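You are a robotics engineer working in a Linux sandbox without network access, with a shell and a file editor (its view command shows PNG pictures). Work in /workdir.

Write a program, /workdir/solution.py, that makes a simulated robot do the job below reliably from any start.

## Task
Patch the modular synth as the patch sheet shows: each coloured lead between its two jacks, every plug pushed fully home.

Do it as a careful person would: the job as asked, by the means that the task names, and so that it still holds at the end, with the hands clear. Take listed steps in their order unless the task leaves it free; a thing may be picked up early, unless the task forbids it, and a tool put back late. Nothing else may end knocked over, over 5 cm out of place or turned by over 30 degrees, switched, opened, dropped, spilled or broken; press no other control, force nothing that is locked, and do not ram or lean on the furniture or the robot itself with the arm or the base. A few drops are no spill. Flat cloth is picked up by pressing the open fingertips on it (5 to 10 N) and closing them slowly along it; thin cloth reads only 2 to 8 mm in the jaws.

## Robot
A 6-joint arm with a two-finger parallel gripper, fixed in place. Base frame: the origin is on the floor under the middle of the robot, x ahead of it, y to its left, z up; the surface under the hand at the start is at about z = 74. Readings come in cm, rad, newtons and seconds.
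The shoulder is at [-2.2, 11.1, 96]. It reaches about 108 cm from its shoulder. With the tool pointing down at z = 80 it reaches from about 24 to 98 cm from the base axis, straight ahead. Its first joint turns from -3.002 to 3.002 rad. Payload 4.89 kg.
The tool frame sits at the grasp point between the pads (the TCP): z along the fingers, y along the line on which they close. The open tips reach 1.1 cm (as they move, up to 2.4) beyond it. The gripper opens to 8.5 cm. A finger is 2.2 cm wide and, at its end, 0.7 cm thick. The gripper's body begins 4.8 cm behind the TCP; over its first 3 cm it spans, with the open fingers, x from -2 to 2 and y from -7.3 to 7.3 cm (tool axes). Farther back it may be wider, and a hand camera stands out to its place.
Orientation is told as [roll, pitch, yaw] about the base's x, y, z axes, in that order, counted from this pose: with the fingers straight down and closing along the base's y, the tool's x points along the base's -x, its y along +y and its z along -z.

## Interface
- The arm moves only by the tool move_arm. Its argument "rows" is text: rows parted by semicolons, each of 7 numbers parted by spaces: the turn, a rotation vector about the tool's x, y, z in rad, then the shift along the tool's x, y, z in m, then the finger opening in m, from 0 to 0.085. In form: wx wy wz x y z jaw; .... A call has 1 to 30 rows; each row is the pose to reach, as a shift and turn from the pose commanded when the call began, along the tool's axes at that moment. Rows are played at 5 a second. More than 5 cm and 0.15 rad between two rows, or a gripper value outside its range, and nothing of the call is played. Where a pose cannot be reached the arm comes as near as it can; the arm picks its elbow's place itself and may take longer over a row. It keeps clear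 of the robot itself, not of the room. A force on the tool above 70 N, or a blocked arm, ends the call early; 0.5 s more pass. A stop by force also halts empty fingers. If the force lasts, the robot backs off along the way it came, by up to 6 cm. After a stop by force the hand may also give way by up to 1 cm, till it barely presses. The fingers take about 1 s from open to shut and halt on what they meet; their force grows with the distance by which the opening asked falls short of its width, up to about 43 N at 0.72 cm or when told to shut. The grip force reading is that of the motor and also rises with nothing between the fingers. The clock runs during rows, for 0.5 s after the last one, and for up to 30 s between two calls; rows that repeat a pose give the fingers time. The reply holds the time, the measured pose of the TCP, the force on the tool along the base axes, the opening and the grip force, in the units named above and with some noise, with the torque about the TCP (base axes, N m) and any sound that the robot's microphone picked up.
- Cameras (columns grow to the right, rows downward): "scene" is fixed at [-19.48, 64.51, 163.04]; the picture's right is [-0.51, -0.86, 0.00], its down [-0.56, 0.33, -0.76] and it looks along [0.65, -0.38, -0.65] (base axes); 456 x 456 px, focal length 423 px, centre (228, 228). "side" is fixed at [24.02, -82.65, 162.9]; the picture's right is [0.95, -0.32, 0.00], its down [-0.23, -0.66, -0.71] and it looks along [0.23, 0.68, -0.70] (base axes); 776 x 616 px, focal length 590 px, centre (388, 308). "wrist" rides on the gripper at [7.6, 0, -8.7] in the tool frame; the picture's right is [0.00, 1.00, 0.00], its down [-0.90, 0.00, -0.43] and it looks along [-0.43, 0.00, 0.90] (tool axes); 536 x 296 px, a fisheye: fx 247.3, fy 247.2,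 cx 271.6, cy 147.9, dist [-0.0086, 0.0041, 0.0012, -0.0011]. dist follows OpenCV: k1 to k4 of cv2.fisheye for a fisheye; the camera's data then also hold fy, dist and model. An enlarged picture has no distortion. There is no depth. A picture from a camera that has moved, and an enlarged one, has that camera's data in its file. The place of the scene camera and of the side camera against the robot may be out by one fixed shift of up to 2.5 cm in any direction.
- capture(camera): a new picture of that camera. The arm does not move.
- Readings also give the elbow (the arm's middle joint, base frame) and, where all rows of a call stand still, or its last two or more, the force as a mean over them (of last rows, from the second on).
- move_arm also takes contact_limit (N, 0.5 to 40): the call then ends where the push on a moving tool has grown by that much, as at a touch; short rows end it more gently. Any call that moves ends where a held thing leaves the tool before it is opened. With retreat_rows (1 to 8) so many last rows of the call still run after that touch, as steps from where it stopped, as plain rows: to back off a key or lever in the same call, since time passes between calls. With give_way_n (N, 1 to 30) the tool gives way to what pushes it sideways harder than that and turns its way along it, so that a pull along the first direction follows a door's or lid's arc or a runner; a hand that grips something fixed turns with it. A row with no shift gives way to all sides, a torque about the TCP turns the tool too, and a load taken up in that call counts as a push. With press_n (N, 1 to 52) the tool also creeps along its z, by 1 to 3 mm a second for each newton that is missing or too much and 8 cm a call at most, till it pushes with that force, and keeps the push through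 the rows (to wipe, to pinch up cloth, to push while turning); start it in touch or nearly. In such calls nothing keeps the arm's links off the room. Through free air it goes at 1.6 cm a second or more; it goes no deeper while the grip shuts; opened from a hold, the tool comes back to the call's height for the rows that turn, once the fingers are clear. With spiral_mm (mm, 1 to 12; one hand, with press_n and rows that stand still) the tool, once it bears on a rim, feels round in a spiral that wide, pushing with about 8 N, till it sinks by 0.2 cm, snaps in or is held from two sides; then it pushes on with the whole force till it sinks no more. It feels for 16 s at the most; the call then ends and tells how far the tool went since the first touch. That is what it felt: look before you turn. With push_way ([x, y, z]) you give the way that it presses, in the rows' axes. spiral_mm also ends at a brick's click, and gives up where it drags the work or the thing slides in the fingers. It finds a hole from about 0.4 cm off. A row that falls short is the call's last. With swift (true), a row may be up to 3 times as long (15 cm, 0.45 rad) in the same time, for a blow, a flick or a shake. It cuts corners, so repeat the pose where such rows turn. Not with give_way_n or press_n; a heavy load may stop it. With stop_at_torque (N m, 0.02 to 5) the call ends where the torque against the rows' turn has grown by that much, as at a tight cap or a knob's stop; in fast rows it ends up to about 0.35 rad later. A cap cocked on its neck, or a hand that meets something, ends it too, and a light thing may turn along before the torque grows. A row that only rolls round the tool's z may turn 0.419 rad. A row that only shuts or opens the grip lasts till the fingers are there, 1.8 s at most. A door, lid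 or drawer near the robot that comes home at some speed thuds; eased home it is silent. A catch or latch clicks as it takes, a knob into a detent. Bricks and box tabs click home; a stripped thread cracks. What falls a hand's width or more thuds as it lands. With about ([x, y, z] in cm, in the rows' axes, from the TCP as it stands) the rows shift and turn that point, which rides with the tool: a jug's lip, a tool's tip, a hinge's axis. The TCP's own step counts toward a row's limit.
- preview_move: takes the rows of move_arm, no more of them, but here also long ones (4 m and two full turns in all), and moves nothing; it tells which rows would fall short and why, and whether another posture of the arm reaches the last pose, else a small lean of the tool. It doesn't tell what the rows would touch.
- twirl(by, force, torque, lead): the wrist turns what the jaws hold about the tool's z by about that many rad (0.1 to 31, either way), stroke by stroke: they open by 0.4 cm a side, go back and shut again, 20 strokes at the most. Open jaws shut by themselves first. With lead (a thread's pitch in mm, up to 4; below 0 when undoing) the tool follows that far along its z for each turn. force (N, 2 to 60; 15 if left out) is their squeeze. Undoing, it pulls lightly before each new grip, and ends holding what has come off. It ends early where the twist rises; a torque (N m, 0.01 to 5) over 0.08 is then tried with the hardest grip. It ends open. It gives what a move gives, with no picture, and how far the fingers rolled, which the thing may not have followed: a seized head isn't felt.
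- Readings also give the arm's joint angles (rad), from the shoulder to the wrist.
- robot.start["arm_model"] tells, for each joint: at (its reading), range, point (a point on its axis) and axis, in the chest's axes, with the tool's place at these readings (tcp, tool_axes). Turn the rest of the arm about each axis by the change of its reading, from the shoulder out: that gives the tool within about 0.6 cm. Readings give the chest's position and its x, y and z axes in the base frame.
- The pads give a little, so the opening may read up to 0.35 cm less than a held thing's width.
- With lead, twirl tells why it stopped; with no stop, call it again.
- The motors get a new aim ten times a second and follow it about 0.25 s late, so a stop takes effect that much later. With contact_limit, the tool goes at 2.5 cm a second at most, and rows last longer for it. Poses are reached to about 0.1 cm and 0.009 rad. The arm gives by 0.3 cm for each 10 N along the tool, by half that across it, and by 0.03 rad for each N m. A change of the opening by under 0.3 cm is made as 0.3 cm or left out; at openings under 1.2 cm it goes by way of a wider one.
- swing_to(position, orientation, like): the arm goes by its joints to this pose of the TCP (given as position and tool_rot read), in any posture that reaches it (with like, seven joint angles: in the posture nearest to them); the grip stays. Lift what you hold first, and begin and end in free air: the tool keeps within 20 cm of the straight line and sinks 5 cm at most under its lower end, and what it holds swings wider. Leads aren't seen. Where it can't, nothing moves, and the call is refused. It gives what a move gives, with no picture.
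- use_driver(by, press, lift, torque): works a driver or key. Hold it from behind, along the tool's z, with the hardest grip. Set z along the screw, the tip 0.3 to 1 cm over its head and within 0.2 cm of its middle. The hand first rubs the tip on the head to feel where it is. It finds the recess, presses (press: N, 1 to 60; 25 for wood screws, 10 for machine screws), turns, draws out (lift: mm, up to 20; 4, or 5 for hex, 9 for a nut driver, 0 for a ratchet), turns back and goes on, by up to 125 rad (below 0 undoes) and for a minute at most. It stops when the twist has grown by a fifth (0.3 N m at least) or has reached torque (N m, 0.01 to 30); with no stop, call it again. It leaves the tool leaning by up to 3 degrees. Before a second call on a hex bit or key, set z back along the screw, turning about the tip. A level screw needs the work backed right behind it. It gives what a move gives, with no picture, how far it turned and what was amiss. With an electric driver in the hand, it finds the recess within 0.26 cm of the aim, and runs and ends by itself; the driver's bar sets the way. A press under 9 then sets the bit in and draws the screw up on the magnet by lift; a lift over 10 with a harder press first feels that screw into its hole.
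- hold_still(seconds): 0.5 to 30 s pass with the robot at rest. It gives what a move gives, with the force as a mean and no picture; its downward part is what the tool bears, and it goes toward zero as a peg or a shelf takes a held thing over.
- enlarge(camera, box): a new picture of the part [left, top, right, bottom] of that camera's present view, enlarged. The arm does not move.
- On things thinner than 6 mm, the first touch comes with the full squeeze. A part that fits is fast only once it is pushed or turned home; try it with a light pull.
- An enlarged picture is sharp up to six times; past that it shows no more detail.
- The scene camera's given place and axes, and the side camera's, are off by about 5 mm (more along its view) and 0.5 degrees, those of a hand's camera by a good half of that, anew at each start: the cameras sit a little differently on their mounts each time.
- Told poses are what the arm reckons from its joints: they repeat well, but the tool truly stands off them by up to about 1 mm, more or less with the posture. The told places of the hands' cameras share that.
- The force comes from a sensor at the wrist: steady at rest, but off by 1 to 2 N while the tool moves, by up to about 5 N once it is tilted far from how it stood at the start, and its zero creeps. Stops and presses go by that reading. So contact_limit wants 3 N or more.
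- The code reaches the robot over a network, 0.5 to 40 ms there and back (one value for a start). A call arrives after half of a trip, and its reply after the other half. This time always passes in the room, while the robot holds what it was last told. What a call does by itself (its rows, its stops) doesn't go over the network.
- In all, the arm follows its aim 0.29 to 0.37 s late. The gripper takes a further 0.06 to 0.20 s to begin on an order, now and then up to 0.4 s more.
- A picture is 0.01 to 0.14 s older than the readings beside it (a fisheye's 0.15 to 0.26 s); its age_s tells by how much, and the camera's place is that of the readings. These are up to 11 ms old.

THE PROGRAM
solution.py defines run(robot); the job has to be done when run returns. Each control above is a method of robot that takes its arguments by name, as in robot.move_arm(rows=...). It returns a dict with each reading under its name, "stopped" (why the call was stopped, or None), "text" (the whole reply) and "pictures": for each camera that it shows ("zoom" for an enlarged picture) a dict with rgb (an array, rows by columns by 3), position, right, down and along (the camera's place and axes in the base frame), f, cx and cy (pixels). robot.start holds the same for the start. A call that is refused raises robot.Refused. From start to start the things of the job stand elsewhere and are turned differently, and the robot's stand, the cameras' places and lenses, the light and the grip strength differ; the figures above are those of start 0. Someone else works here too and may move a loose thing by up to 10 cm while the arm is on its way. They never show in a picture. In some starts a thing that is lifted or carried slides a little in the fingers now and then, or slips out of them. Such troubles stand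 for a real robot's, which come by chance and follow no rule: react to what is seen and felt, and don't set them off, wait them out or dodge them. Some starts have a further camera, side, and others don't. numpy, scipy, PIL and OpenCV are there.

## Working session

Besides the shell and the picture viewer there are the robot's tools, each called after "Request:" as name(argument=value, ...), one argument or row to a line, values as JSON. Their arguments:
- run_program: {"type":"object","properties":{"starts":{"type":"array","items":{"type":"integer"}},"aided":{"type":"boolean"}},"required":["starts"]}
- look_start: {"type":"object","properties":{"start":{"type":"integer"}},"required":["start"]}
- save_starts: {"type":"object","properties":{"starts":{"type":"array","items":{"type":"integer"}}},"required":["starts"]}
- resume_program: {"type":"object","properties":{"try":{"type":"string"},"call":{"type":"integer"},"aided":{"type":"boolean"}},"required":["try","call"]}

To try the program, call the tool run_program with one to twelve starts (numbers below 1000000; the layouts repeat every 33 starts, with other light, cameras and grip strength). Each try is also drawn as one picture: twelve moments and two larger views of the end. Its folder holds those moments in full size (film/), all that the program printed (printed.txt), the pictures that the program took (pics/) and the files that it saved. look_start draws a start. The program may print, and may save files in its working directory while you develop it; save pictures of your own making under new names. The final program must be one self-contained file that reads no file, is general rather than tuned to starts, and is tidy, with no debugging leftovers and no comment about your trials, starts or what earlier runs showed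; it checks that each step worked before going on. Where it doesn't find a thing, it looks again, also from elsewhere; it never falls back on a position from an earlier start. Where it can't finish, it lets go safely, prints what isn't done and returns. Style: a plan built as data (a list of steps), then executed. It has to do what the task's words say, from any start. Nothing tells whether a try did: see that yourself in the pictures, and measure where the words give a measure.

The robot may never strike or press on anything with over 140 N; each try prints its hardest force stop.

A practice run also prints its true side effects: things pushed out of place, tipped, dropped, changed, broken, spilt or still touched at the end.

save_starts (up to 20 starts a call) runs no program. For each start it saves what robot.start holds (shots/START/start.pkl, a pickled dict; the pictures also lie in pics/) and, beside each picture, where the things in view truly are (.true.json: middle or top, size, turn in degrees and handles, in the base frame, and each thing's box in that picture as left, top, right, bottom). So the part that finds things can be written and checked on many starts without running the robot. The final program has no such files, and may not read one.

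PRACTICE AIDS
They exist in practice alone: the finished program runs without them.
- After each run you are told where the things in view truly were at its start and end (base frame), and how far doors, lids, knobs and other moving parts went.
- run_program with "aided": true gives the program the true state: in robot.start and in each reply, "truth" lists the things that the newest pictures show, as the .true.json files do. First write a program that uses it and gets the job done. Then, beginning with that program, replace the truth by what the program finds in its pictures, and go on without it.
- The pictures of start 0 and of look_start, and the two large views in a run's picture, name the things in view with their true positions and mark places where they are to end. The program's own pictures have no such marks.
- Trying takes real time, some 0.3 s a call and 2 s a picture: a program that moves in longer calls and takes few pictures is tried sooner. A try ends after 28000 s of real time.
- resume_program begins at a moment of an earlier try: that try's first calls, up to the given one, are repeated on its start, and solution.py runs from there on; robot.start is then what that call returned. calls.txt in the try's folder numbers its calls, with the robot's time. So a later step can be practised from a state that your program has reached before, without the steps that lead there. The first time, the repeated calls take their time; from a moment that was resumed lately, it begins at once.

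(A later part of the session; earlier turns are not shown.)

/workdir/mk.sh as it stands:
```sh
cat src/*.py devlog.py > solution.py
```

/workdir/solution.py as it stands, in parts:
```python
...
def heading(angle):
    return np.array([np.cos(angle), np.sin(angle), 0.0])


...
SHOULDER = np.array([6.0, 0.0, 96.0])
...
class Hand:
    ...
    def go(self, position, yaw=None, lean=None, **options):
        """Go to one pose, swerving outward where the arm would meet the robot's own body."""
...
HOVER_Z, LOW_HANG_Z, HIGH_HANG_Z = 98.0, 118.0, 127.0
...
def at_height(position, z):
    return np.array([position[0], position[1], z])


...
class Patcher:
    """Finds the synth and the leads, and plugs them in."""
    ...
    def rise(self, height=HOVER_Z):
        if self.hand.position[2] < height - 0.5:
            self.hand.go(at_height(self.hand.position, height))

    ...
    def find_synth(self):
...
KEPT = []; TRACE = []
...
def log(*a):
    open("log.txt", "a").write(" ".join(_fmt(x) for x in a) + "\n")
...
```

View /workdir/mine/a.jpg

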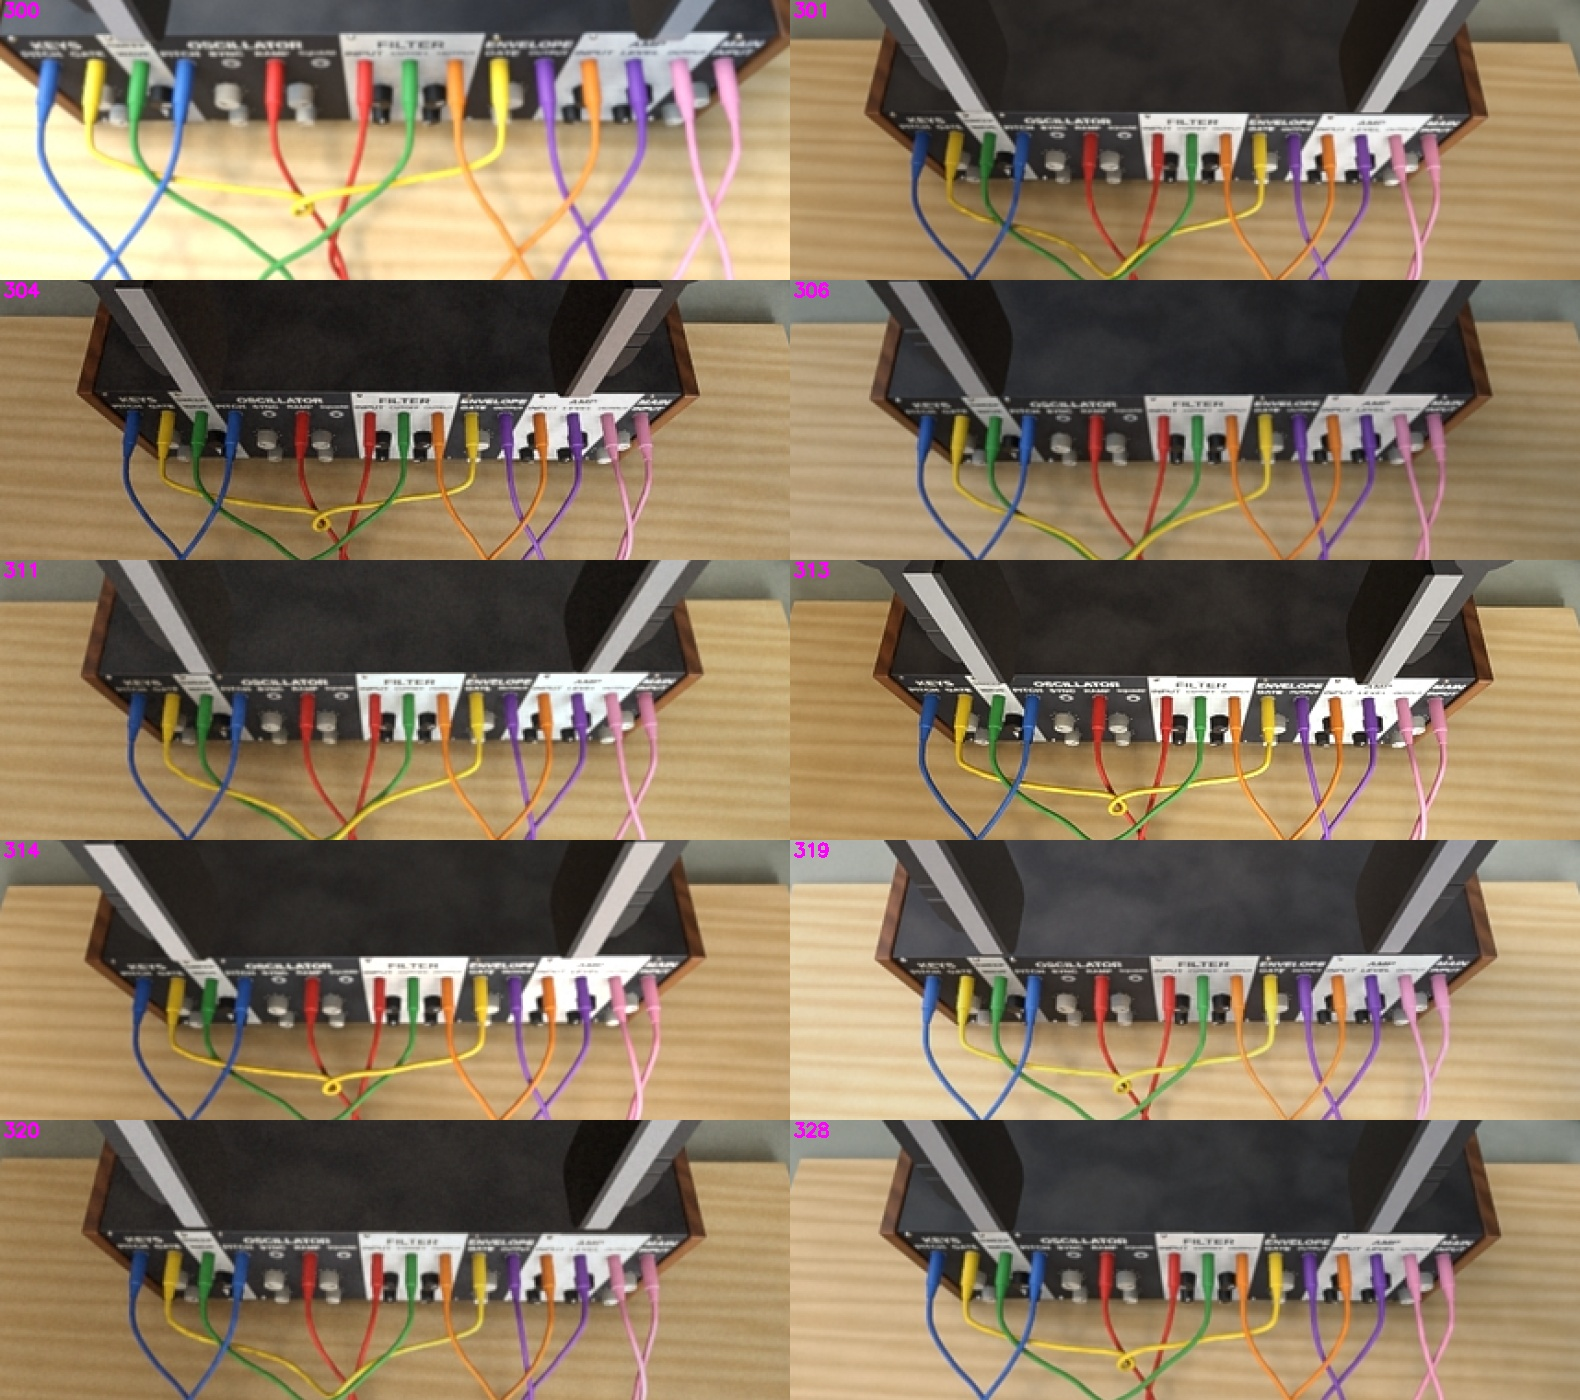

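```bash
cd /workdir && rm -rf src_old29 && cp -r src src_old29 && sh mk.sh && cat >> solution.py <<'EOF'

def _run(robot):
    robot.start = dict(robot.start); robot.start["pictures"] = {k: v for k, v in robot.start["pictures"].items() if k != "side"}
    job = Patcher(robot); hand = job.hand
    job.rise(HIGH_HANG_Z)
    for r, b in ((56, 95), (38, 100), (40, 30), (50, 85), (36, 75)):
        w = np.radians(b); goal = at_height(SHOULDER + r * heading(w), 127)
        s = hand.go(goal, w, 0.25); log("ZONE", r, b, s, np.linalg.norm(hand.position - goal))
    job.find_synth()
    log("FOUND", len([k for k in KEPT if k["name"] == "row"]), hand.reply["clock"])
EOF
```

```text
(no output)
```

Request:
run_program(
  starts=[119,34,32,235],
)

```text
start 119: the program ran to its end; ended at 63 s after 36 calls; force stops 0; side effects: none; picture: runs/030_start119/film.png
truly, at the start (base frame, cm): blue synth lead middle [10.5, 85.8, 74.2]; blue synth plug middle [14.0, 95.7, 74.5], turned 103.0 degrees; blue synth plug middle [17.6, 93.5, 74.5], turned 59.0 degrees; yellow synth lead middle [74.7, 21.6, 75.1]; yellow synth plug middle [80.4, 30.4, 75.4], turned 1.0 degrees; yellow synth plug middle [83.4, 27.4, 75.4], turned -32.0 degrees; green synth lead middle [18.7, 77.5, 75.1]; green synth plug middle [24.6, 86.2, 75.4], turned 126.0 degrees; green synth plug middle [27.5, 83.3, 75.4], turned -13.0 degrees; red synth lead middle [38.7, 37.3, 75.1]; red synth plug middle [30.0, 43.2, 75.4], turned -153.0 degrees; red synth plug middle [32.9, 46.1, 75.4], turned -148.0 degrees; orange synth lead middle [81.3, -3.6, 74.2]; orange synth plug middle [87.0, 5.3, 74.5], turned -3.0 degrees; orange synth plug middle [90.0, 2.4, 74.5], turned -32.0 degrees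; purple synth lead middle [16.4, 59.7, 75.1]
truly, at the end (base frame, cm): blue synth lead middle [10.5, 85.8, 74.2]; blue synth plug middle [14.0, 95.7, 74.5], turned 103.0 degrees; blue synth plug middle [17.6, 93.5, 74.5], turned 59.0 degrees; yellow synth lead middle [74.7, 21.6, 75.1]; yellow synth plug middle [80.4, 30.4, 75.4], turned 1.0 degrees; yellow synth plug middle [83.4, 27.4, 75.4], turned -32.0 degrees; green synth lead middle [18.7, 77.5, 75.1]; green synth plug middle [24.6, 86.2, 75.4], turned 126.0 degrees; green synth plug middle [27.5, 83.3, 75.4], turned -13.0 degrees; red synth lead middle [38.7, 37.3, 75.1]; red synth plug middle [30.0, 43.2, 75.4], turned -153.0 degrees; red synth plug middle [32.9, 46.1, 75.4], turned -148.0 degrees; orange synth lead middle [81.3, -3.6, 74.2]; orange synth plug middle [87.0, 5.3, 74.5], turned -3.0 degrees; orange synth plug middle [90.0, 2.4, 74.5], turned -32.0 degrees; purple synth lead middle [16.4, 59.7, 75.1]

start 34: the program ran to its end; ended at 61 s after 36 calls; force stops 0; side effects: none; picture: runs/030_start34/film.png
truly, at the start (base frame, cm): blue synth lead middle [18.2, 83.2, 74.2]; blue synth plug middle [18.4, 93.7, 74.5], turned 12.0 degrees; blue synth plug middle [22.5, 92.8, 74.5], turned 60.0 degrees; yellow synth lead middle [80.8, 20.1, 75.1]; yellow synth plug middle [86.8, 28.7, 75.4], turned 7.0 degrees; yellow synth plug middle [89.7, 25.7, 75.4], turned -32.0 degrees; green synth lead middle [26.3, 77.4, 75.1]; green synth plug middle [32.4, 86.0, 75.4], turned 125.0 degrees; green synth plug middle [35.3, 83.0, 75.4], turned -17.0 degrees; red synth lead middle [45.3, 36.8, 75.1]; red synth plug middle [36.7, 42.8, 75.4], turned -155.0 degrees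; red synth plug middle [39.7, 45.7, 75.4], turned -149.0 degrees; orange synth lead middle [88.2, -7.0, 74.2]; orange synth plug middle [88.4, 3.5, 74.5], turned 53.0 degrees; orange synth plug middle [92.5, 2.6, 74.5], turned 19.0 degrees; purple synth lead middle [23.6, 59.6, 75.1]
truly, at the end (base frame, cm): blue synth lead middle [18.2, 83.2, 74.2]; blue synth plug middle [18.4, 93.7, 74.5], turned 12.0 degrees; blue synth plug middle [22.5, 92.8, 74.5], turned 60.0 degrees; yellow synth lead middle [80.8, 20.1, 75.1]; yellow synth plug middle [86.8, 28.7, 75.4], turned 7.0 degrees; yellow synth plug middle [89.7, 25.7, 75.4], turned -32.0 degrees; green synth lead middle [26.3, 77.4, 75.1]; green synth plug middle [32.4, 86.0, 75.4], turned 125.0 degrees; green synth plug middle [35.3, 83.0, 75.4], turned -17.0 degrees; red synth lead middle [45.3, 36.8, 75.1]; red synth plug middle [36.7, 42.8, 75.4], turned -155.0 degrees; red synth plug middle [39.7, 45.7, 75.4], turned -149.0 degrees; orange synth lead middle [88.2, -7.0, 74.2]; orange synth plug middle [88.4, 3.5, 74.5], turned 53.0 degrees; orange synth plug middle [92.5, 2.6, 74.5], turned 19.0 degrees; purple synth lead middle [23.6, 59.6, 75.1]

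start 32: the program ran to its end; ended at 63 s after 36 calls; force stops 0; side effects: none; picture: runs/030_start32/film.png
truly, at the start (base frame, cm): blue synth lead middle [10.6, 87.4, 74.2]; blue synth plug middle [16.8, 95.8, 74.5], turned 86.0 degrees; blue synth plug middle [19.6, 92.7, 74.5], turned 43.0 degrees; yellow synth lead middle [85.3, 18.1, 75.1]; yellow synth plug middle [91.0, 26.8, 75.4], turned 1.0 degrees; yellow synth plug middle [94.0, 23.9, 75.4], turned -32.0 degrees; green synth lead middle [29.3, 73.9, 75.1]; green synth plug middle [35.2, 82.7, 75.4], turned 126.0 degrees; green synth plug middle [38.1, 79.7, 75.4], turned -13.0 degrees; red synth lead middle [49.3, 33.8, 75.1]; red synth plug middle [40.6, 39.6, 75.4], turned -153.0 degrees; red synth plug middle [43.5, 42.6, 75.4], turned -148.0 degrees; orange synth lead middle [85.5, -0.4, 74.2]; orange synth plug middle [90.9, 8.6, 74.5], turned -1.0 degrees; orange synth plug middle [94.0, 5.8, 74.5], turned -30.0 degrees; purple synth lead middle [27.0, 56.1, 75.1]
truly, at the end (base frame, cm): blue synth lead middle [10.6, 87.4, 74.2]; blue synth plug middle [16.8, 95.8, 74.5], turned 86.0 degrees; blue synth plug middle [19.6, 92.7, 74.5], turned 43.0 degrees; yellow synth lead middle [85.3, 18.1, 75.1]; yellow synth plug middle [91.0, 26.8, 75.4], turned 1.0 degrees; yellow synth plug middle [94.0, 23.9, 75.4], turned -32.0 degrees; green synth lead middle [29.3, 73.9, 75.1]; green synth plug middle [35.2, 82.7, 75.4], turned 126.0 degrees; green synth plug middle [38.1, 79.7, 75.4], turned -13.0 degrees; red synth lead middle [49.3, 33.8, 75.1]; red synth plug middle [40.6, 39.6, 75.4], turned -153.0 degrees; red synth plug middle [43.5, 42.6, 75.4],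 turned -148.0 degrees; orange synth lead middle [85.5, -0.4, 74.2]; orange synth plug middle [90.9, 8.6, 74.5], turned -1.0 degrees; orange synth plug middle [94.0, 5.8, 74.5], turned -30.0 degrees; purple synth lead middle [27.0, 56.1, 75.1]

start 235: the program ran to its end; ended at 61 s after 36 calls; force stops 0; side effects: none; picture: runs/030_start235/film.png
truly, at the start (base frame, cm): blue synth lead middle [-1.7, 81.9, 74.2]; blue synth plug middle [6.3, 88.7, 74.5], turned 73.0 degrees; blue synth plug middle [8.3, 85.1, 74.5], turned 29.0 degrees; yellow synth lead middle [82.2, 22.0, 75.1]; yellow synth plug middle [87.7, 30.9, 75.4], turned 2.0 degrees; yellow synth plug middle [90.7, 28.0, 75.4], turned -31.0 degrees; green synth lead middle [24.7, 76.3, 75.1]; green synth plug middle [30.3, 85.2, 75.4], turned 128.0 degrees; green synth plug middle [33.3, 82.3, 75.4], turned -12.0 degrees; red synth lead middle [45.8, 36.7, 75.1]; red synth plug middle [36.9, 42.3, 75.4], turned -152.0 degrees; red synth plug middle [39.8, 45.3, 75.4], turned -146.0 degrees; orange synth lead middle [95.6, -3.0, 74.2]; orange synth plug middle [96.2, 7.4, 74.5], turned 165.0 degrees; orange synth plug middle [100.3, 6.4, 74.5], turned 165.0 degrees; purple synth lead middle [22.9, 58.4, 75.1]
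truly, at the end (base frame, cm): blue synth lead middle [-1.7, 81.9, 74.2]; blue synth plug middle [6.3, 88.7, 74.5], turned 73.0 degrees; blue synth plug middle [8.3, 85.1, 74.5], turned 29.0 degrees; yellow synth lead middle [82.2, 22.0, 75.1]; yellow synth plug middle [87.7, 30.9, 75.4], turned 2.0 degrees; yellow synth plug middle [90.7, 28.0, 75.4], turned -31.0 degrees; green synth lead middle [24.7, 76.3, 75.1]; green synth plug middle [30.3, 85.2, 75.4], turned 128.0 degrees; green synth plug middle [33.3, 82.3, 75.4], turned -12.0 degrees; red synth lead middle [45.8, 36.7, 75.1]; red synth plug middle [36.9, 42.3, 75.4], turned -152.0 degrees; red synth plug middle [39.8, 45.3, 75.4], turned -146.0 degrees; orange synth lead middle [95.6, -3.0, 74.2]; orange synth plug middle [96.2, 7.4, 74.5], turned 165.0 degrees; orange synth plug middle [100.3, 6.4, 74.5], turned 165.0 degrees; purple synth lead middle [22.9, 58.4, 75.1]
```

```bash
cd /workdir && for d in runs/030_*; do echo $d; grep -E "^(ZONE|FOUND|SHORT|STOP|panel )" $d/log.txt | cut -c1-110; done
```

```text
runs/030_start119
ZONE 56 95 None 0.06
SHORT [0.22 45.56 127.11] [-0.60 37.42 127.00] clock: 8.0
SHORT [-0.82 45.65 127.01] [-0.60 37.42 127.00] clock: 9.9
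SHORT [-1.41 45.74 126.99] [-0.60 37.42 127.00] clock: 11.8
SHORT [-1.65 45.80 126.97] [-0.60 37.42 127.00] clock: 13.8
ZONE 38 100 the arm fell short 8.44
SHORT [-1.43 45.64 127.00] [40.64 20.00 127.00] clock: 14.7
SHORT [11.39 43.72 127.00] [40.64 20.00 127.00] clock: 17.2
ZONE 40 30 None 0.08
SHORT [27.39 33.17 126.97] [10.36 49.81 127.00] clock: 22.9
ZONE 50 85 None 0.06
SHORT [12.27 43.74 127.02] [15.32 34.77 127.00] clock: 26.9
SHORT [14.63 43.25 126.99] [15.32 34.77 127.00] clock: 28.9
SHORT [15.92 42.98 126.99] [15.32 34.77 127.00] clock: 30.8
SHORT [16.61 42.68 126.96] [15.32 34.77 127.00] clock: 32.7
ZONE 36 75 the arm fell short 8.01
SHORT [16.61 42.71 126.98] [35.04 33.06 127.00] clock: 34.0
panel [45.33 48.04 84.74] 44.99 0.10 [16 6 6 6 7 6 6 6 7]
FOUND 1 62.70
runs/030_start235
ZONE 56 95 None 0.11
SHORT [0.21 45.65 126.98] [-0.60 37.42 127.00] clock: 8.5
SHORT [-0.79 45.83 126.93] [-0.60 37.42 127.00] clock: 10.3
SHORT [-1.40 45.71 127.00] [-0.60 37.42 127.00] clock: 12.1
SHORT [-1.67 45.77 126.97] [-0.60 37.42 127.00] clock: 13.9
ZONE 38 100 the arm fell short 8.42
SHORT [-1.52 45.70 126.96] [40.64 20.00 127.00] clock: 14.7
SHORT [11.38 43.74 126.97] [40.64 20.00 127.00] clock: 17.1
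ZONE 40 30 None 0.08
SHORT [27.18 33.08 127.03] [10.36 49.81 127.00] clock: 22.5
ZONE 50 85 None 0.08
SHORT [12.40 43.69 126.90] [15.32 34.77 127.00] clock: 26.4
SHORT [14.64 43.23 126.99] [15.32 34.77 127.00] clock: 28.2
SHORT [15.93 42.96 126.98] [15.32 34.77 127.00] clock: 30.0
SHORT [16.53 42.85 127.02] [15.32 34.77 127.00] clock: 31.9
ZONE 36 75 the arm fell short 8.17
SHORT [17.15 42.55 127.03] [36.98 31.24 127.00] clock: 33.1
panel [52.12 47.64 84.73] 46.54 0.09 [16 6 6 6 7 6 6 6 7]
FOUND 1 60.80
runs/030_start32
ZONE 56 95 None 0.06
SHORT [0.24 45.49 127.03] [-0.60 37.42 127.00] clock: 8.5
SHORT [-0.82 45.68 127.04] [-0.60 37.42 127.00] clock: 10.4
SHORT [-1.39 45.78 126.98] [-0.60 37.42 127.00] clock: 12.3
SHORT [-1.63 45.74 127.03] [-0.60 37.42 127.00] clock: 14.2
ZONE 38 100 the arm fell short 8.38
SHORT [-1.51 45.69 127.00] [40.64 20.00 127.00] clock: 15.0
SHORT [11.35 43.68 126.98] [40.64 20.00 127.00] clock: 17.5
ZONE 40 30 None 0.10
SHORT [27.28 33.18 127.11] [10.36 49.81 127.00] clock: 23.1
ZONE 50 85 None 0.13
SHORT [12.35 43.68 127.01] [15.32 34.77 127.00] clock: 27.1
SHORT [14.56 43.38 126.98] [15.32 34.77 127.00] clock: 28.9
SHORT [15.85 42.90 126.97] [15.32 34.77 127.00] clock: 30.8
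SHORT [16.61 42.80 126.98] [15.32 34.77 127.00] clock: 32.7
ZONE 36 75 the arm fell short 8.13
SHORT [16.93 42.54 126.98] [38.51 29.65 127.00] clock: 33.9
panel [55.93 44.54 84.67] 44.91 0.11 [16 6 6 6 7 6 6 6 7]
FOUND 1 62.60
runs/030_start34
ZONE 56 95 None 0.04
SHORT [0.17 45.49 127.06] [-0.60 37.42 127.00] clock: 8.1
SHORT [-0.81 45.67 127.04] [-0.60 37.42 127.00] clock: 9.9
SHORT [-1.37 45.74 126.95] [-0.60 37.42 127.00] clock: 11.8
SHORT [-1.64 45.68 126.95] [-0.60 37.42 127.00] clock: 13.6
ZONE 38 100 the arm fell short 8.32
SHORT [-1.47 45.47 127.03] [40.64 20.00 127.00] clock: 14.4
SHORT [11.28 43.73 126.96] [40.64 20.00 127.00] clock: 16.8
ZONE 40 30 None 0.10
SHORT [27.22 33.27 127.14] [10.36 49.81 127.00] clock: 22.2
ZONE 50 85 None 0.08
SHORT [12.37 43.82 127.08] [15.32 34.77 127.00] clock: 26.1
SHORT [14.57 43.39 127.03] [15.32 34.77 127.00] clock: 27.9
SHORT [15.86 42.94 126.94] [15.32 34.77 127.00] clock: 29.7
SHORT [16.57 42.81 126.97] [15.32 34.77 127.00] clock: 31.6
ZONE 36 75 the arm fell short 8.13
SHORT [16.87 42.66 126.98] [42.62 24.39 127.00] clock: 32.7
panel [52.12 47.40 84.75] 43.52 0.10 [16 6 6 6 7 6 6 6 7]
FOUND 1 61.20
```

```bash
cd /workdir && python3 fin.py && wc -l solution.py && sed -n 1,400p solution.py
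```

```text
unused def run
undefined set()
1438 lines; long: []
1438 solution.py
"""Patches a modular synth as its patch sheet shows.

The hand camera finds the synth, reads the sheet and finds the loose plugs. Each plug is then taken by its barrel,
felt into its jack, twisted home and measured against the panel. Lengths are in cm, angles in rad, forces in N.
"""
import functools
import itertools
from collections import Counter, namedtuple

import cv2
import numpy as np
from scipy import ndimage
from scipy.optimize import least_squares, linear_sum_assignment
from scipy.spatial import cKDTree
from scipy.spatial.distance import cdist
from scipy.spatial.transform import Rotation

UP = np.array([0.0, 0.0, 1.0])
TOOL_DOWN = np.diag([-1.0, 1.0, -1.0])
TABLE_Z, BOARD_Z = 74.0, 74.9
SYNTH_TOP_Z = 88.0
TOP_LENGTH, TOP_DEPTH = 43.0, 10.0
JACKS, JACK_PITCH, JACK_BELOW_TOP = 16, 2.65, 3.3
PANEL_GREY = (1.01, 1.0, 0.98)


def unit(v):
    v = np.asarray(v, float)
    return v / np.linalg.norm(v, axis=-1, keepdims=True)


def heading(angle):
    return np.array([np.cos(angle), np.sin(angle), 0.0])


def bearing(v):
    return np.arctan2(v[1], v[0])


def wrap(angle):
    return (angle + np.pi) % (2 * np.pi) - np.pi


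def tool_axes(yaw, lean=0.0):
    """Fingers down, camera trailing the heading yaw; lean tips the fingers forward along it."""
    return Rotation.from_euler("yz", [-lean, yaw]).as_matrix() @ TOOL_DOWN


def headroom(rgb):
    """How much of a colour cast shows at each brightness: it fades out toward white."""
    return 1 - (rgb / 255) ** 3


def without_cast(picture, cast):
    rgb = picture["rgb"] / (1 + (cast - 1) * headroom(picture["rgb"]))
    return picture | {"rgb": np.round(np.minimum(rgb, 255)).astype(np.uint8)}


class View:
    """A picture with its camera, optionally corrected by a mounting error (shift, turn)."""

    def __init__(self, picture, mount=None):
        self.picture = picture
        self.rgb = picture["rgb"]
        self.position = np.array(picture["position"], float)
        self.axes = np.column_stack([picture["right"], picture["down"], picture["along"]])
        if mount is not None:
            self.position = self.position + self.axes @ mount[:3]
            self.axes = self.axes @ Rotation.from_rotvec(mount[3:]).as_matrix()
        self.focal = np.array([picture["f"], picture.get("fy", picture["f"])])
        self.centre = np.array([picture["cx"], picture["cy"]]) - 0.5
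        self.dist = picture["dist"] if picture.get("model") == "fisheye" else None

    def project(self, points):
        q = (np.asarray(points, float) - self.position) @ self.axes
        if self.dist is None:
            return self.centre + self.focal * q[..., :2] / np.maximum(q[..., 2:], 1e-3)
        radius = np.hypot(q[..., :1], q[..., 1:2]) + 1e-9
        angle = np.arctan2(radius, q[..., 2:])
        bent = angle * (1 + sum(k * angle ** (2 * i + 2) for i, k in enumerate(self.dist)))
        return self.centre + self.focal * bent * q[..., :2] / radius

    def ray(self, pixels):
        xy = (np.asarray(pixels, float) - self.centre) / self.focal
        return unit(np.concatenate([xy, np.ones_like(xy[..., :1])], -1)) @ self.axes.T

    def sample(self, points, image=None):
        """The picture's values at a grid of points in space, and where it shows them."""
        image = self.rgb if image is None else image
        uv = self.project(points).astype(np.float32)
        height, width = image.shape[:2]
        seen = (uv[..., 0] >= 0) & (uv[..., 0] <= width - 1) & (uv[..., 1] >= 0) & (uv[..., 1] <= height - 1)
        return cv2.remap(image, uv[..., 0], uv[..., 1], cv2.INTER_LINEAR, borderMode=cv2.BORDER_REPLICATE), seen


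def grid(origin, across, down, width, height, step):
    """Points on a plane, as an image whose columns run along `across` and rows along `down`."""
    columns, rows = np.meshgrid(np.arange(0, width, step), np.arange(0, height, step))
    return np.asarray(origin, float) + columns[..., None] * np.asarray(across) + rows[..., None] * np.asarray(down)


class Panel:
    """The synth's front: the middle of the jack row and the way into the jacks."""

    def __init__(self, middle, yaw):
        self.middle, self.yaw = np.array(middle, float), yaw
        self.inward = heading(yaw)
        self.right = heading(yaw - np.pi / 2)

    def point(self, right, out, up=0.0):
        return self.middle + right * self.right - out * self.inward + up * UP

    def local(self, points):
        offset = np.asarray(points) - self.middle
        return np.stack([offset @ self.right, -offset @ self.inward, offset[..., 2]], -1)

    def offset(self, jack):
        return (jack - (JACKS - 1) / 2) * JACK_PITCH

    def jack(self, jack, out=0.0):
        return self.point(self.offset(jack), out)


def synth_candidates(views, count):
    """Rough panel poses, best first, from the synth's dark top against the bright bench."""
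    points = grid([-60, -120, SYNTH_TOP_Z], [1, 0, 0], [0, 1, 0], 190, 240, 1.0)
    total, weight = np.zeros(points.shape[:2]), np.zeros(points.shape[:2])
    for view in views:
        smooth = cv2.GaussianBlur(view.rgb, (0, 0), 1.0).astype(np.float32)
        rgb, seen = view.sample(points, smooth)
        value = rgb.max(-1)
        colourful = (value - rgb.min(-1)) / (value + 20)
        bright = np.percentile(smooth.max(-1), 75)
        total += seen * np.clip((0.75 - value / bright) * 6, 0, 1) * np.clip((0.4 - colourful) * 6, 0, 1)
        weight += seen
    reach = np.hypot(points[..., 0], points[..., 1])
    dark = ((total + 0.4) / (weight + 1)).astype(np.float32)
    x, y = np.meshgrid(np.arange(-32, 33), np.arange(-32, 33))
    yaws = np.radians(np.arange(0, 180, 2))
    scores = []
    for yaw in yaws:
        depth, length = np.abs(x * np.cos(yaw) + y * np.sin(yaw)), np.abs(y * np.cos(yaw) - x * np.sin(yaw))
        outside = np.maximum(depth - TOP_DEPTH / 2, length - TOP_LENGTH / 2)
        top, rim = np.clip(0.5 - outside, 0, 1), np.clip(outside, 0, 1) * np.clip(6 - outside, 0, 1)
        score = cv2.filter2D(dark, -1, (top / top.sum() - rim / rim.sum()).astype(np.float32))
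        scores.append(np.where((reach > 46) & (reach < 105), score, -1))
    best, best_yaw = np.max(scores, 0), np.argmax(scores, 0)
    panels = []
    for _ in range(count):
        cell = np.unravel_index(best.argmax(), best.shape)
        centre, yaw = points[cell], yaws[best_yaw[cell]]
        if heading(yaw) @ centre < 0:
            yaw -= np.pi
        panels.append(Panel(centre - heading(yaw) * TOP_DEPTH / 2 - JACK_BELOW_TOP * UP, yaw))
        best[np.linalg.norm(points - centre, axis=-1) < 15] = -1
    return panels


def peak_offset(scores, row, column):
    """Where, as columns and rows from that cell, a parabola through its neighbours has its top."""
    lines = scores[row, column - 1:column + 2], scores[row - 1:row + 2, column]
    return np.array([(after - before) / (2 * (2 * peak - before - after) + 1e-9) for before, peak, after in lines])


def jack_spots(view, panel, step, span=8.0):
    """Pixels where the view shows a ring round a dark hole, with their match scores."""
    half = JACKS * JACK_PITCH / 2 + span
    points = grid(panel.point(-half, 0, span), panel.right, -UP, 2 * half, 2 * span, step)
    grey = cv2.cvtColor(view.rgb, cv2.COLOR_RGB2GRAY).astype(np.float32)
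    front, seen = view.sample(points, cv2.GaussianBlur(grey, (0, 0), 0.7))
    size = int(0.5 / step)
    radius = np.hypot(*np.meshgrid(*[np.arange(-size, size + 1) * step] * 2))
    ring = np.clip((radius - 0.21) / (2 * step) + 0.5, 0, 1).astype(np.float32)
    disc = (radius < 0.44).astype(np.float32)
    kernel = disc * (ring - (ring * disc).sum() / disc.sum())
    mean = cv2.filter2D(front, -1, disc / disc.sum())
    spread = np.sqrt(np.maximum(cv2.filter2D(front ** 2, -1, disc / disc.sum()) - mean ** 2, 0) + 9)
    match = cv2.filter2D(front, -1, kernel) / (spread * np.sqrt(disc.sum() * (kernel ** 2).sum()))
    match *= ndimage.minimum_filter(seen, 2 * size + 1, mode="constant")
    spots, scores = [], []
    for row, column in np.argwhere((match > 0.72) & (match == ndimage.maximum_filter(match, size))):
        spots.append(points[row, column] + step * peak_offset(match, row, column) @ [panel.right, -UP])
        scores.append(match[row, column])
    return np.reshape(spots, (-1, 3)), np.array(scores)


def fit_panel(sightings, panel, free_mount=False):
    """Least squares over (picture, jack numbers, pixels); gives the panel, the camera's mounting and the rms miss."""
    def unpack(x):
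        return Panel(x[:3], x[3]), (x[4:] if free_mount else None)

    def misses(x):
        trial, mount = unpack(x)
        parts = []
        for picture, jacks, pixels in sightings:
            view = View(picture, mount)
            places = trial.middle + np.outer(trial.offset(jacks), trial.right)
            reach = np.linalg.norm(places - view.position, axis=1, keepdims=True)
            parts.append(((view.project(places) - pixels) / view.focal * reach).ravel())
        return np.concatenate(parts)

    def residuals(x):
        prior = x[4:] / np.repeat([0.3, 0.006], 3) * 0.03 if free_mount else []
        return np.concatenate([misses(x), prior])

    first = np.concatenate([panel.middle, [panel.yaw], np.zeros(6 * free_mount)])
    best = least_squares(residuals, first, loss="soft_l1", f_scale=0.05, x_scale="jac").x
    return *unpack(best), np.sqrt(np.mean(misses(best) ** 2))


def jack_rows(points, tolerance):
    """(which points, their jack numbers) for each row among the points that runs from a first to a last jack."""
    for first in points:
        for last in points[points[:, 0] > first[0] + 20 * tolerance]:
            along = unit(last - first)
            in_line = np.abs((points - first) @ [-along[1], along[0]]) < tolerance
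            row = np.flatnonzero(in_line & (points[:, 0] >= first[0]) & (points[:, 0] <= last[0]))
            if len(row) <= 0.7 * JACKS:
                continue
            row = row[np.argsort(points[row, 0])]
            gaps = np.diff(points[row, 0])
            steps = np.round(gaps / max(np.median(gaps), tolerance))
            if steps.min() < 1 or steps.sum() != JACKS - 1:
                continue
            jacks = np.concatenate([[0], np.cumsum(steps)]).astype(int)
            uneven = np.polyval(np.polyfit(jacks, points[row, 0], 2), jacks) - points[row, 0]
            if np.abs(uneven).max() < 0.2 * np.median(gaps):
                yield row, jacks


def find_jack_row(view, panel):
    """The panel from one view of the whole row of jacks, or None."""
    spots, _ = jack_spots(view, panel, 0.07)
    rows = list(jack_rows(panel.local(spots)[:, [0, 2]], 0.2))
    if not rows:
        return None
    row, jacks = max(rows, key=lambda entry: len(entry[0]))
    found, _, miss = fit_panel([(view.picture, jacks, view.project(spots[row]))], panel)
    return found if miss < 0.08 and abs(found.middle[2] - panel.middle[2]) < 4 else None


def colour_cast(view, panel):
    """The gains of red, green and blue that tint the panel's grey modules in this view."""
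    points = grid(panel.point(-20, 0, 2.5), panel.right, -UP, 40, 10, 0.1)
    rgb, seen = view.sample(points, cv2.GaussianBlur(view.rgb, (0, 0), 1.5))
    grey = rgb[seen & (rgb.max(-1) > 90) & (rgb.max(-1) < 230)].astype(float)
    return 1 + np.median((grey / grey[:, 1:2] / PANEL_GREY - 1) / headroom(grey), axis=0)


def sight_jacks(view, panel, tolerance):
    """(picture, jack numbers, pixels) for the jacks that the view shows near their expected places."""
    spots, scores = jack_spots(view, panel, 0.03, span=tolerance + 0.6)
    local = panel.local(spots)
    jacks = np.round(local[:, 0] / JACK_PITCH + (JACKS - 1) / 2)
    miss = np.column_stack([local[:, 0] - panel.offset(jacks), local[:, 2]])
    good = (np.linalg.norm(miss, axis=1) < tolerance) & (jacks >= 0) & (jacks < JACKS) & (scores > 0.8)
    if good.any():
        good &= np.linalg.norm(miss - np.median(miss[good], axis=0), axis=1) < 0.35
    return view.picture, jacks[good], view.project(spots[good])


class PanelPrint:
    """The lettering above the jacks, by which the synth is followed while its jacks fill up."""

    STEP, HALF_LENGTH, LOW, HIGH, PATCH = 0.05, 21.0, 0.6, 3.0, 3.0

    def __init__(self, views, panel):
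        images, seen = zip(*[self.front(view, panel, 0.0) for view in views])
        rights = np.arange(images[0].shape[1]) * self.STEP - self.HALF_LENGTH
        nearness = [mask / (1 + np.abs(rights - panel.local(view.position)[0])) for view, mask in zip(views, seen)]
        self.image = np.choose(np.argmax(nearness, 0), images)

    def front(self, view, panel, margin):
        corner = panel.point(-self.HALF_LENGTH - margin, 0, self.HIGH + margin)
        size = 2 * (self.HALF_LENGTH + margin) - self.STEP / 2, self.HIGH - self.LOW + 2 * margin - self.STEP / 2
        grey = np.log(cv2.cvtColor(view.rgb, cv2.COLOR_RGB2GRAY).astype(np.float32) + 40)
        image, seen = view.sample(grid(corner, panel.right, -UP, *size, self.STEP), grey)
        return cv2.GaussianBlur(image, (0, 0), 1.2) - cv2.GaussianBlur(image, (0, 0), 6), seen

    def matches(self, view, panel, margin):
        """Places on the panel (right, up) and the rays along which the view sees them."""
        image, seen = self.front(view, panel, margin)
        width, spare = round(self.PATCH / self.STEP), round(2 * margin / self.STEP)
        places, found = [], []
        for column in range(0, self.image.shape[1] - width + 1, width // 2):
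            window = slice(column, column + width + spare)
            if not seen[seen.shape[0] // 2, window][spare // 2:spare // 2 + width].all():
                continue
            score = cv2.matchTemplate(image[:, window], self.image[:, column:column + width], cv2.TM_CCOEFF_NORMED)
            row, across = np.unravel_index(score.argmax(), score.shape)
            if score.max() > 0.6 and 0 < row < spare and 0 < across < spare:
                shift = (peak_offset(score, row, across) + [across, row]) * self.STEP - margin
                places.append([column * self.STEP + self.PATCH / 2 - self.HALF_LENGTH, (self.LOW + self.HIGH) / 2])
                found.append(panel.point(places[-1][0] + shift[0], 0, places[-1][1] - shift[1]))
        return np.reshape(places, (-1, 2)), unit(np.reshape(found, (-1, 3)) - view.position)

    def follow(self, views, panel):
        """The panel as it stands in these views, or None if its lettering is not near the place given."""
        for margin in (2.0, 0.4):
            sightings = [(view.position, *self.matches(view, panel, margin)) for view in views]

            def moved(x):
                return Panel(panel.point(x[0], x[1]), panel.yaw + x[2])

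            def misses(x):
                trial = moved(x)
                return np.vstack([np.cross(trial.middle + places @ [trial.right, UP] - eye, rays)
                                  for eye, places, rays in sightings])

            change = np.zeros(3)
            for scale in (0.3, 0.03):
                change = least_squares(lambda x: np.append(misses(x), x * [0.003, 0.003, 0.5]), change, loss="cauchy",
                                       f_scale=scale, x_scale=[1, 1, 0.05]).x
            agreed = np.linalg.norm(misses(change), axis=1) < 0.08 + margin / 10
            if agreed.sum() < max(4, 0.6 * len(agreed)):
                return None
            panel = moved(change)
        return panel

    def search(self, view, panel):
        """The panel, if the view shows its lettering anywhere within a hand's width of the place given."""
        moves = itertools.product(np.arange(-12, 13, 3), np.arange(-12, 13, 2), np.radians(np.arange(-24, 25, 6)))
        trials = [Panel(panel.point(right, out), panel.yaw + turn) for right, out, turn in moves]
        trials.sort(key=lambda trial: -len(self.matches(view, trial, 2.0)[0]))
        return next(filter(None, (self.follow([view], trial) for trial in trials[:10])), None)


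# Colours as red, green and blue against the strongest of the three.
COLOURS = {
    "blue": (0.35, 0.59, 1.0), "yellow": (1.0, 0.87, 0.2), "green": (0.48, 1.0, 0.48), "red": (1.0, 0.27, 0.23),
    "orange": (1.0, 0.58, 0.19), "purple": (0.78, 0.45, 1.0), "pink": (1.0, 0.62, 0.74),
}
BENCH_COLOURS = [(1.0, 0.85, 0.64), (1.0, 0.9, 0.72), (1.0, 0.96, 0.86), (0.97, 1.0, 0.93), (0.88, 0.95, 1.0)]
SHADED_WOOD = (1.0, 0.8, 0.53)
COLOUR_STEP = 3
EDGE_SOFT = 15
CONTRASTS = np.array([[1.5, 0.0, 0.15], [-1.5, 1.0, 0.15], [0.0, -1.0, 0.15]])

# A plug along its axis, counted from the barrel's front face: pin, barrel, then a tapering sleeve.
PIN_LENGTH, BARREL_LENGTH, BARREL_RADIUS = 1.4, 2.6, 0.475
SLEEVE_LENGTH, SLEEVE_RADII, CABLE_RADIUS = 1.1, (0.39, 0.27), 0.2


class Plug:
    """The middle of the barrel's front face and the way the pin points."""

    def __init__(self, face, axis):
        self.face, self.axis = np.array(face, float), unit(axis)
        self.yaw, self.rise = bearing(self.axis), np.arcsin(self.axis[2])
        self.middle = self.at(-BARREL_LENGTH / 2)

    def at(self, along):
        return self.face + np.multiply.outer(along, self.axis)


@functools.cache
def colour_tables():
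    """For each lead colour, a table over RGB: 1 where a pixel looks like it in any light, 0 where it doesn't."""
    size = 255 // COLOUR_STEP + 1

    def distances(tints, darkest, brightest, sheen=0.0):
        shades = np.ones((size,) * 3, bool)
        light = np.arange(darkest, brightest)[:, None]
        for tint in np.array(tints):
            for white in np.linspace(0, sheen, 16):
                rgb = light * (tint + white * np.clip(light / 200, 1, 2) * (1 - tint))
                shades[tuple((np.minimum(rgb, 253) // COLOUR_STEP).astype(int).T)] = False
        return COLOUR_STEP * ndimage.distance_transform_edt(shades).astype(np.float32)

    def nearer(own, other):
        tolerance = 10 + 0.2 * COLOUR_STEP * np.indices(own.shape).max(0)
        margin = np.clip(0.5 + (other - own) / (other + own + 6), 0, 1)
        return (margin * np.clip(2 - 1.5 * own / tolerance, 0, 1)).astype(np.float32)

    away = {name: distances([tint], 35, 450 if name == "pink" else 330, 0.17) for name, tint in COLOURS.items()}
    bench = np.minimum(distances(BENCH_COLOURS, 0, 340), distances([SHADED_WOOD], 0, 230))
    tables = {name: nearer(own, np.min([bench] + [away[rival] for rival in away if rival != name], 0))
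              for name, own in away.items()}
    return tables | {None: nearer(np.min(list(away.values()), 0), bench)}


def colour_map(view, colour=None):
    """How much each pixel looks like the lead of that colour (or like any lead), blurred rim included."""
    shades = tuple(np.moveaxis(cv2.GaussianBlur(view.rgb, (0, 0), 0.6) // COLOUR_STEP, -1, 0))
    tables = colour_tables()
    return np.minimum(tables[None][shades], cv2.dilate(tables[colour][shades], np.ones((3, 3), np.uint8)))


def plan_view(view, colour, points):
    """At a grid of points: how much they look like the colour, and the sharp edges there as double-angle vectors."""
    evidence, seen = view.sample(points, colour_map(view, colour))
    tints = view.sample(points, cv2.GaussianBlur(view.rgb, (0, 0), 0.6))[0] @ CONTRASTS
    sharp = cv2.GaussianBlur(tints, (0, 0), 0.5) - cv2.GaussianBlur(tints, (0, 0), 2.0)
    down, across = np.gradient(sharp, axis=(0, 1))
    edges = ((across + 1j * down) ** 2).sum(-1)
    edges /= np.abs(edges) + EDGE_SOFT
    return np.dstack([evidence, edges.real, edges.imag]).astype(np.float32) * seen[..., None]


def spot_plugs(view, colour, centre, size, height):
```

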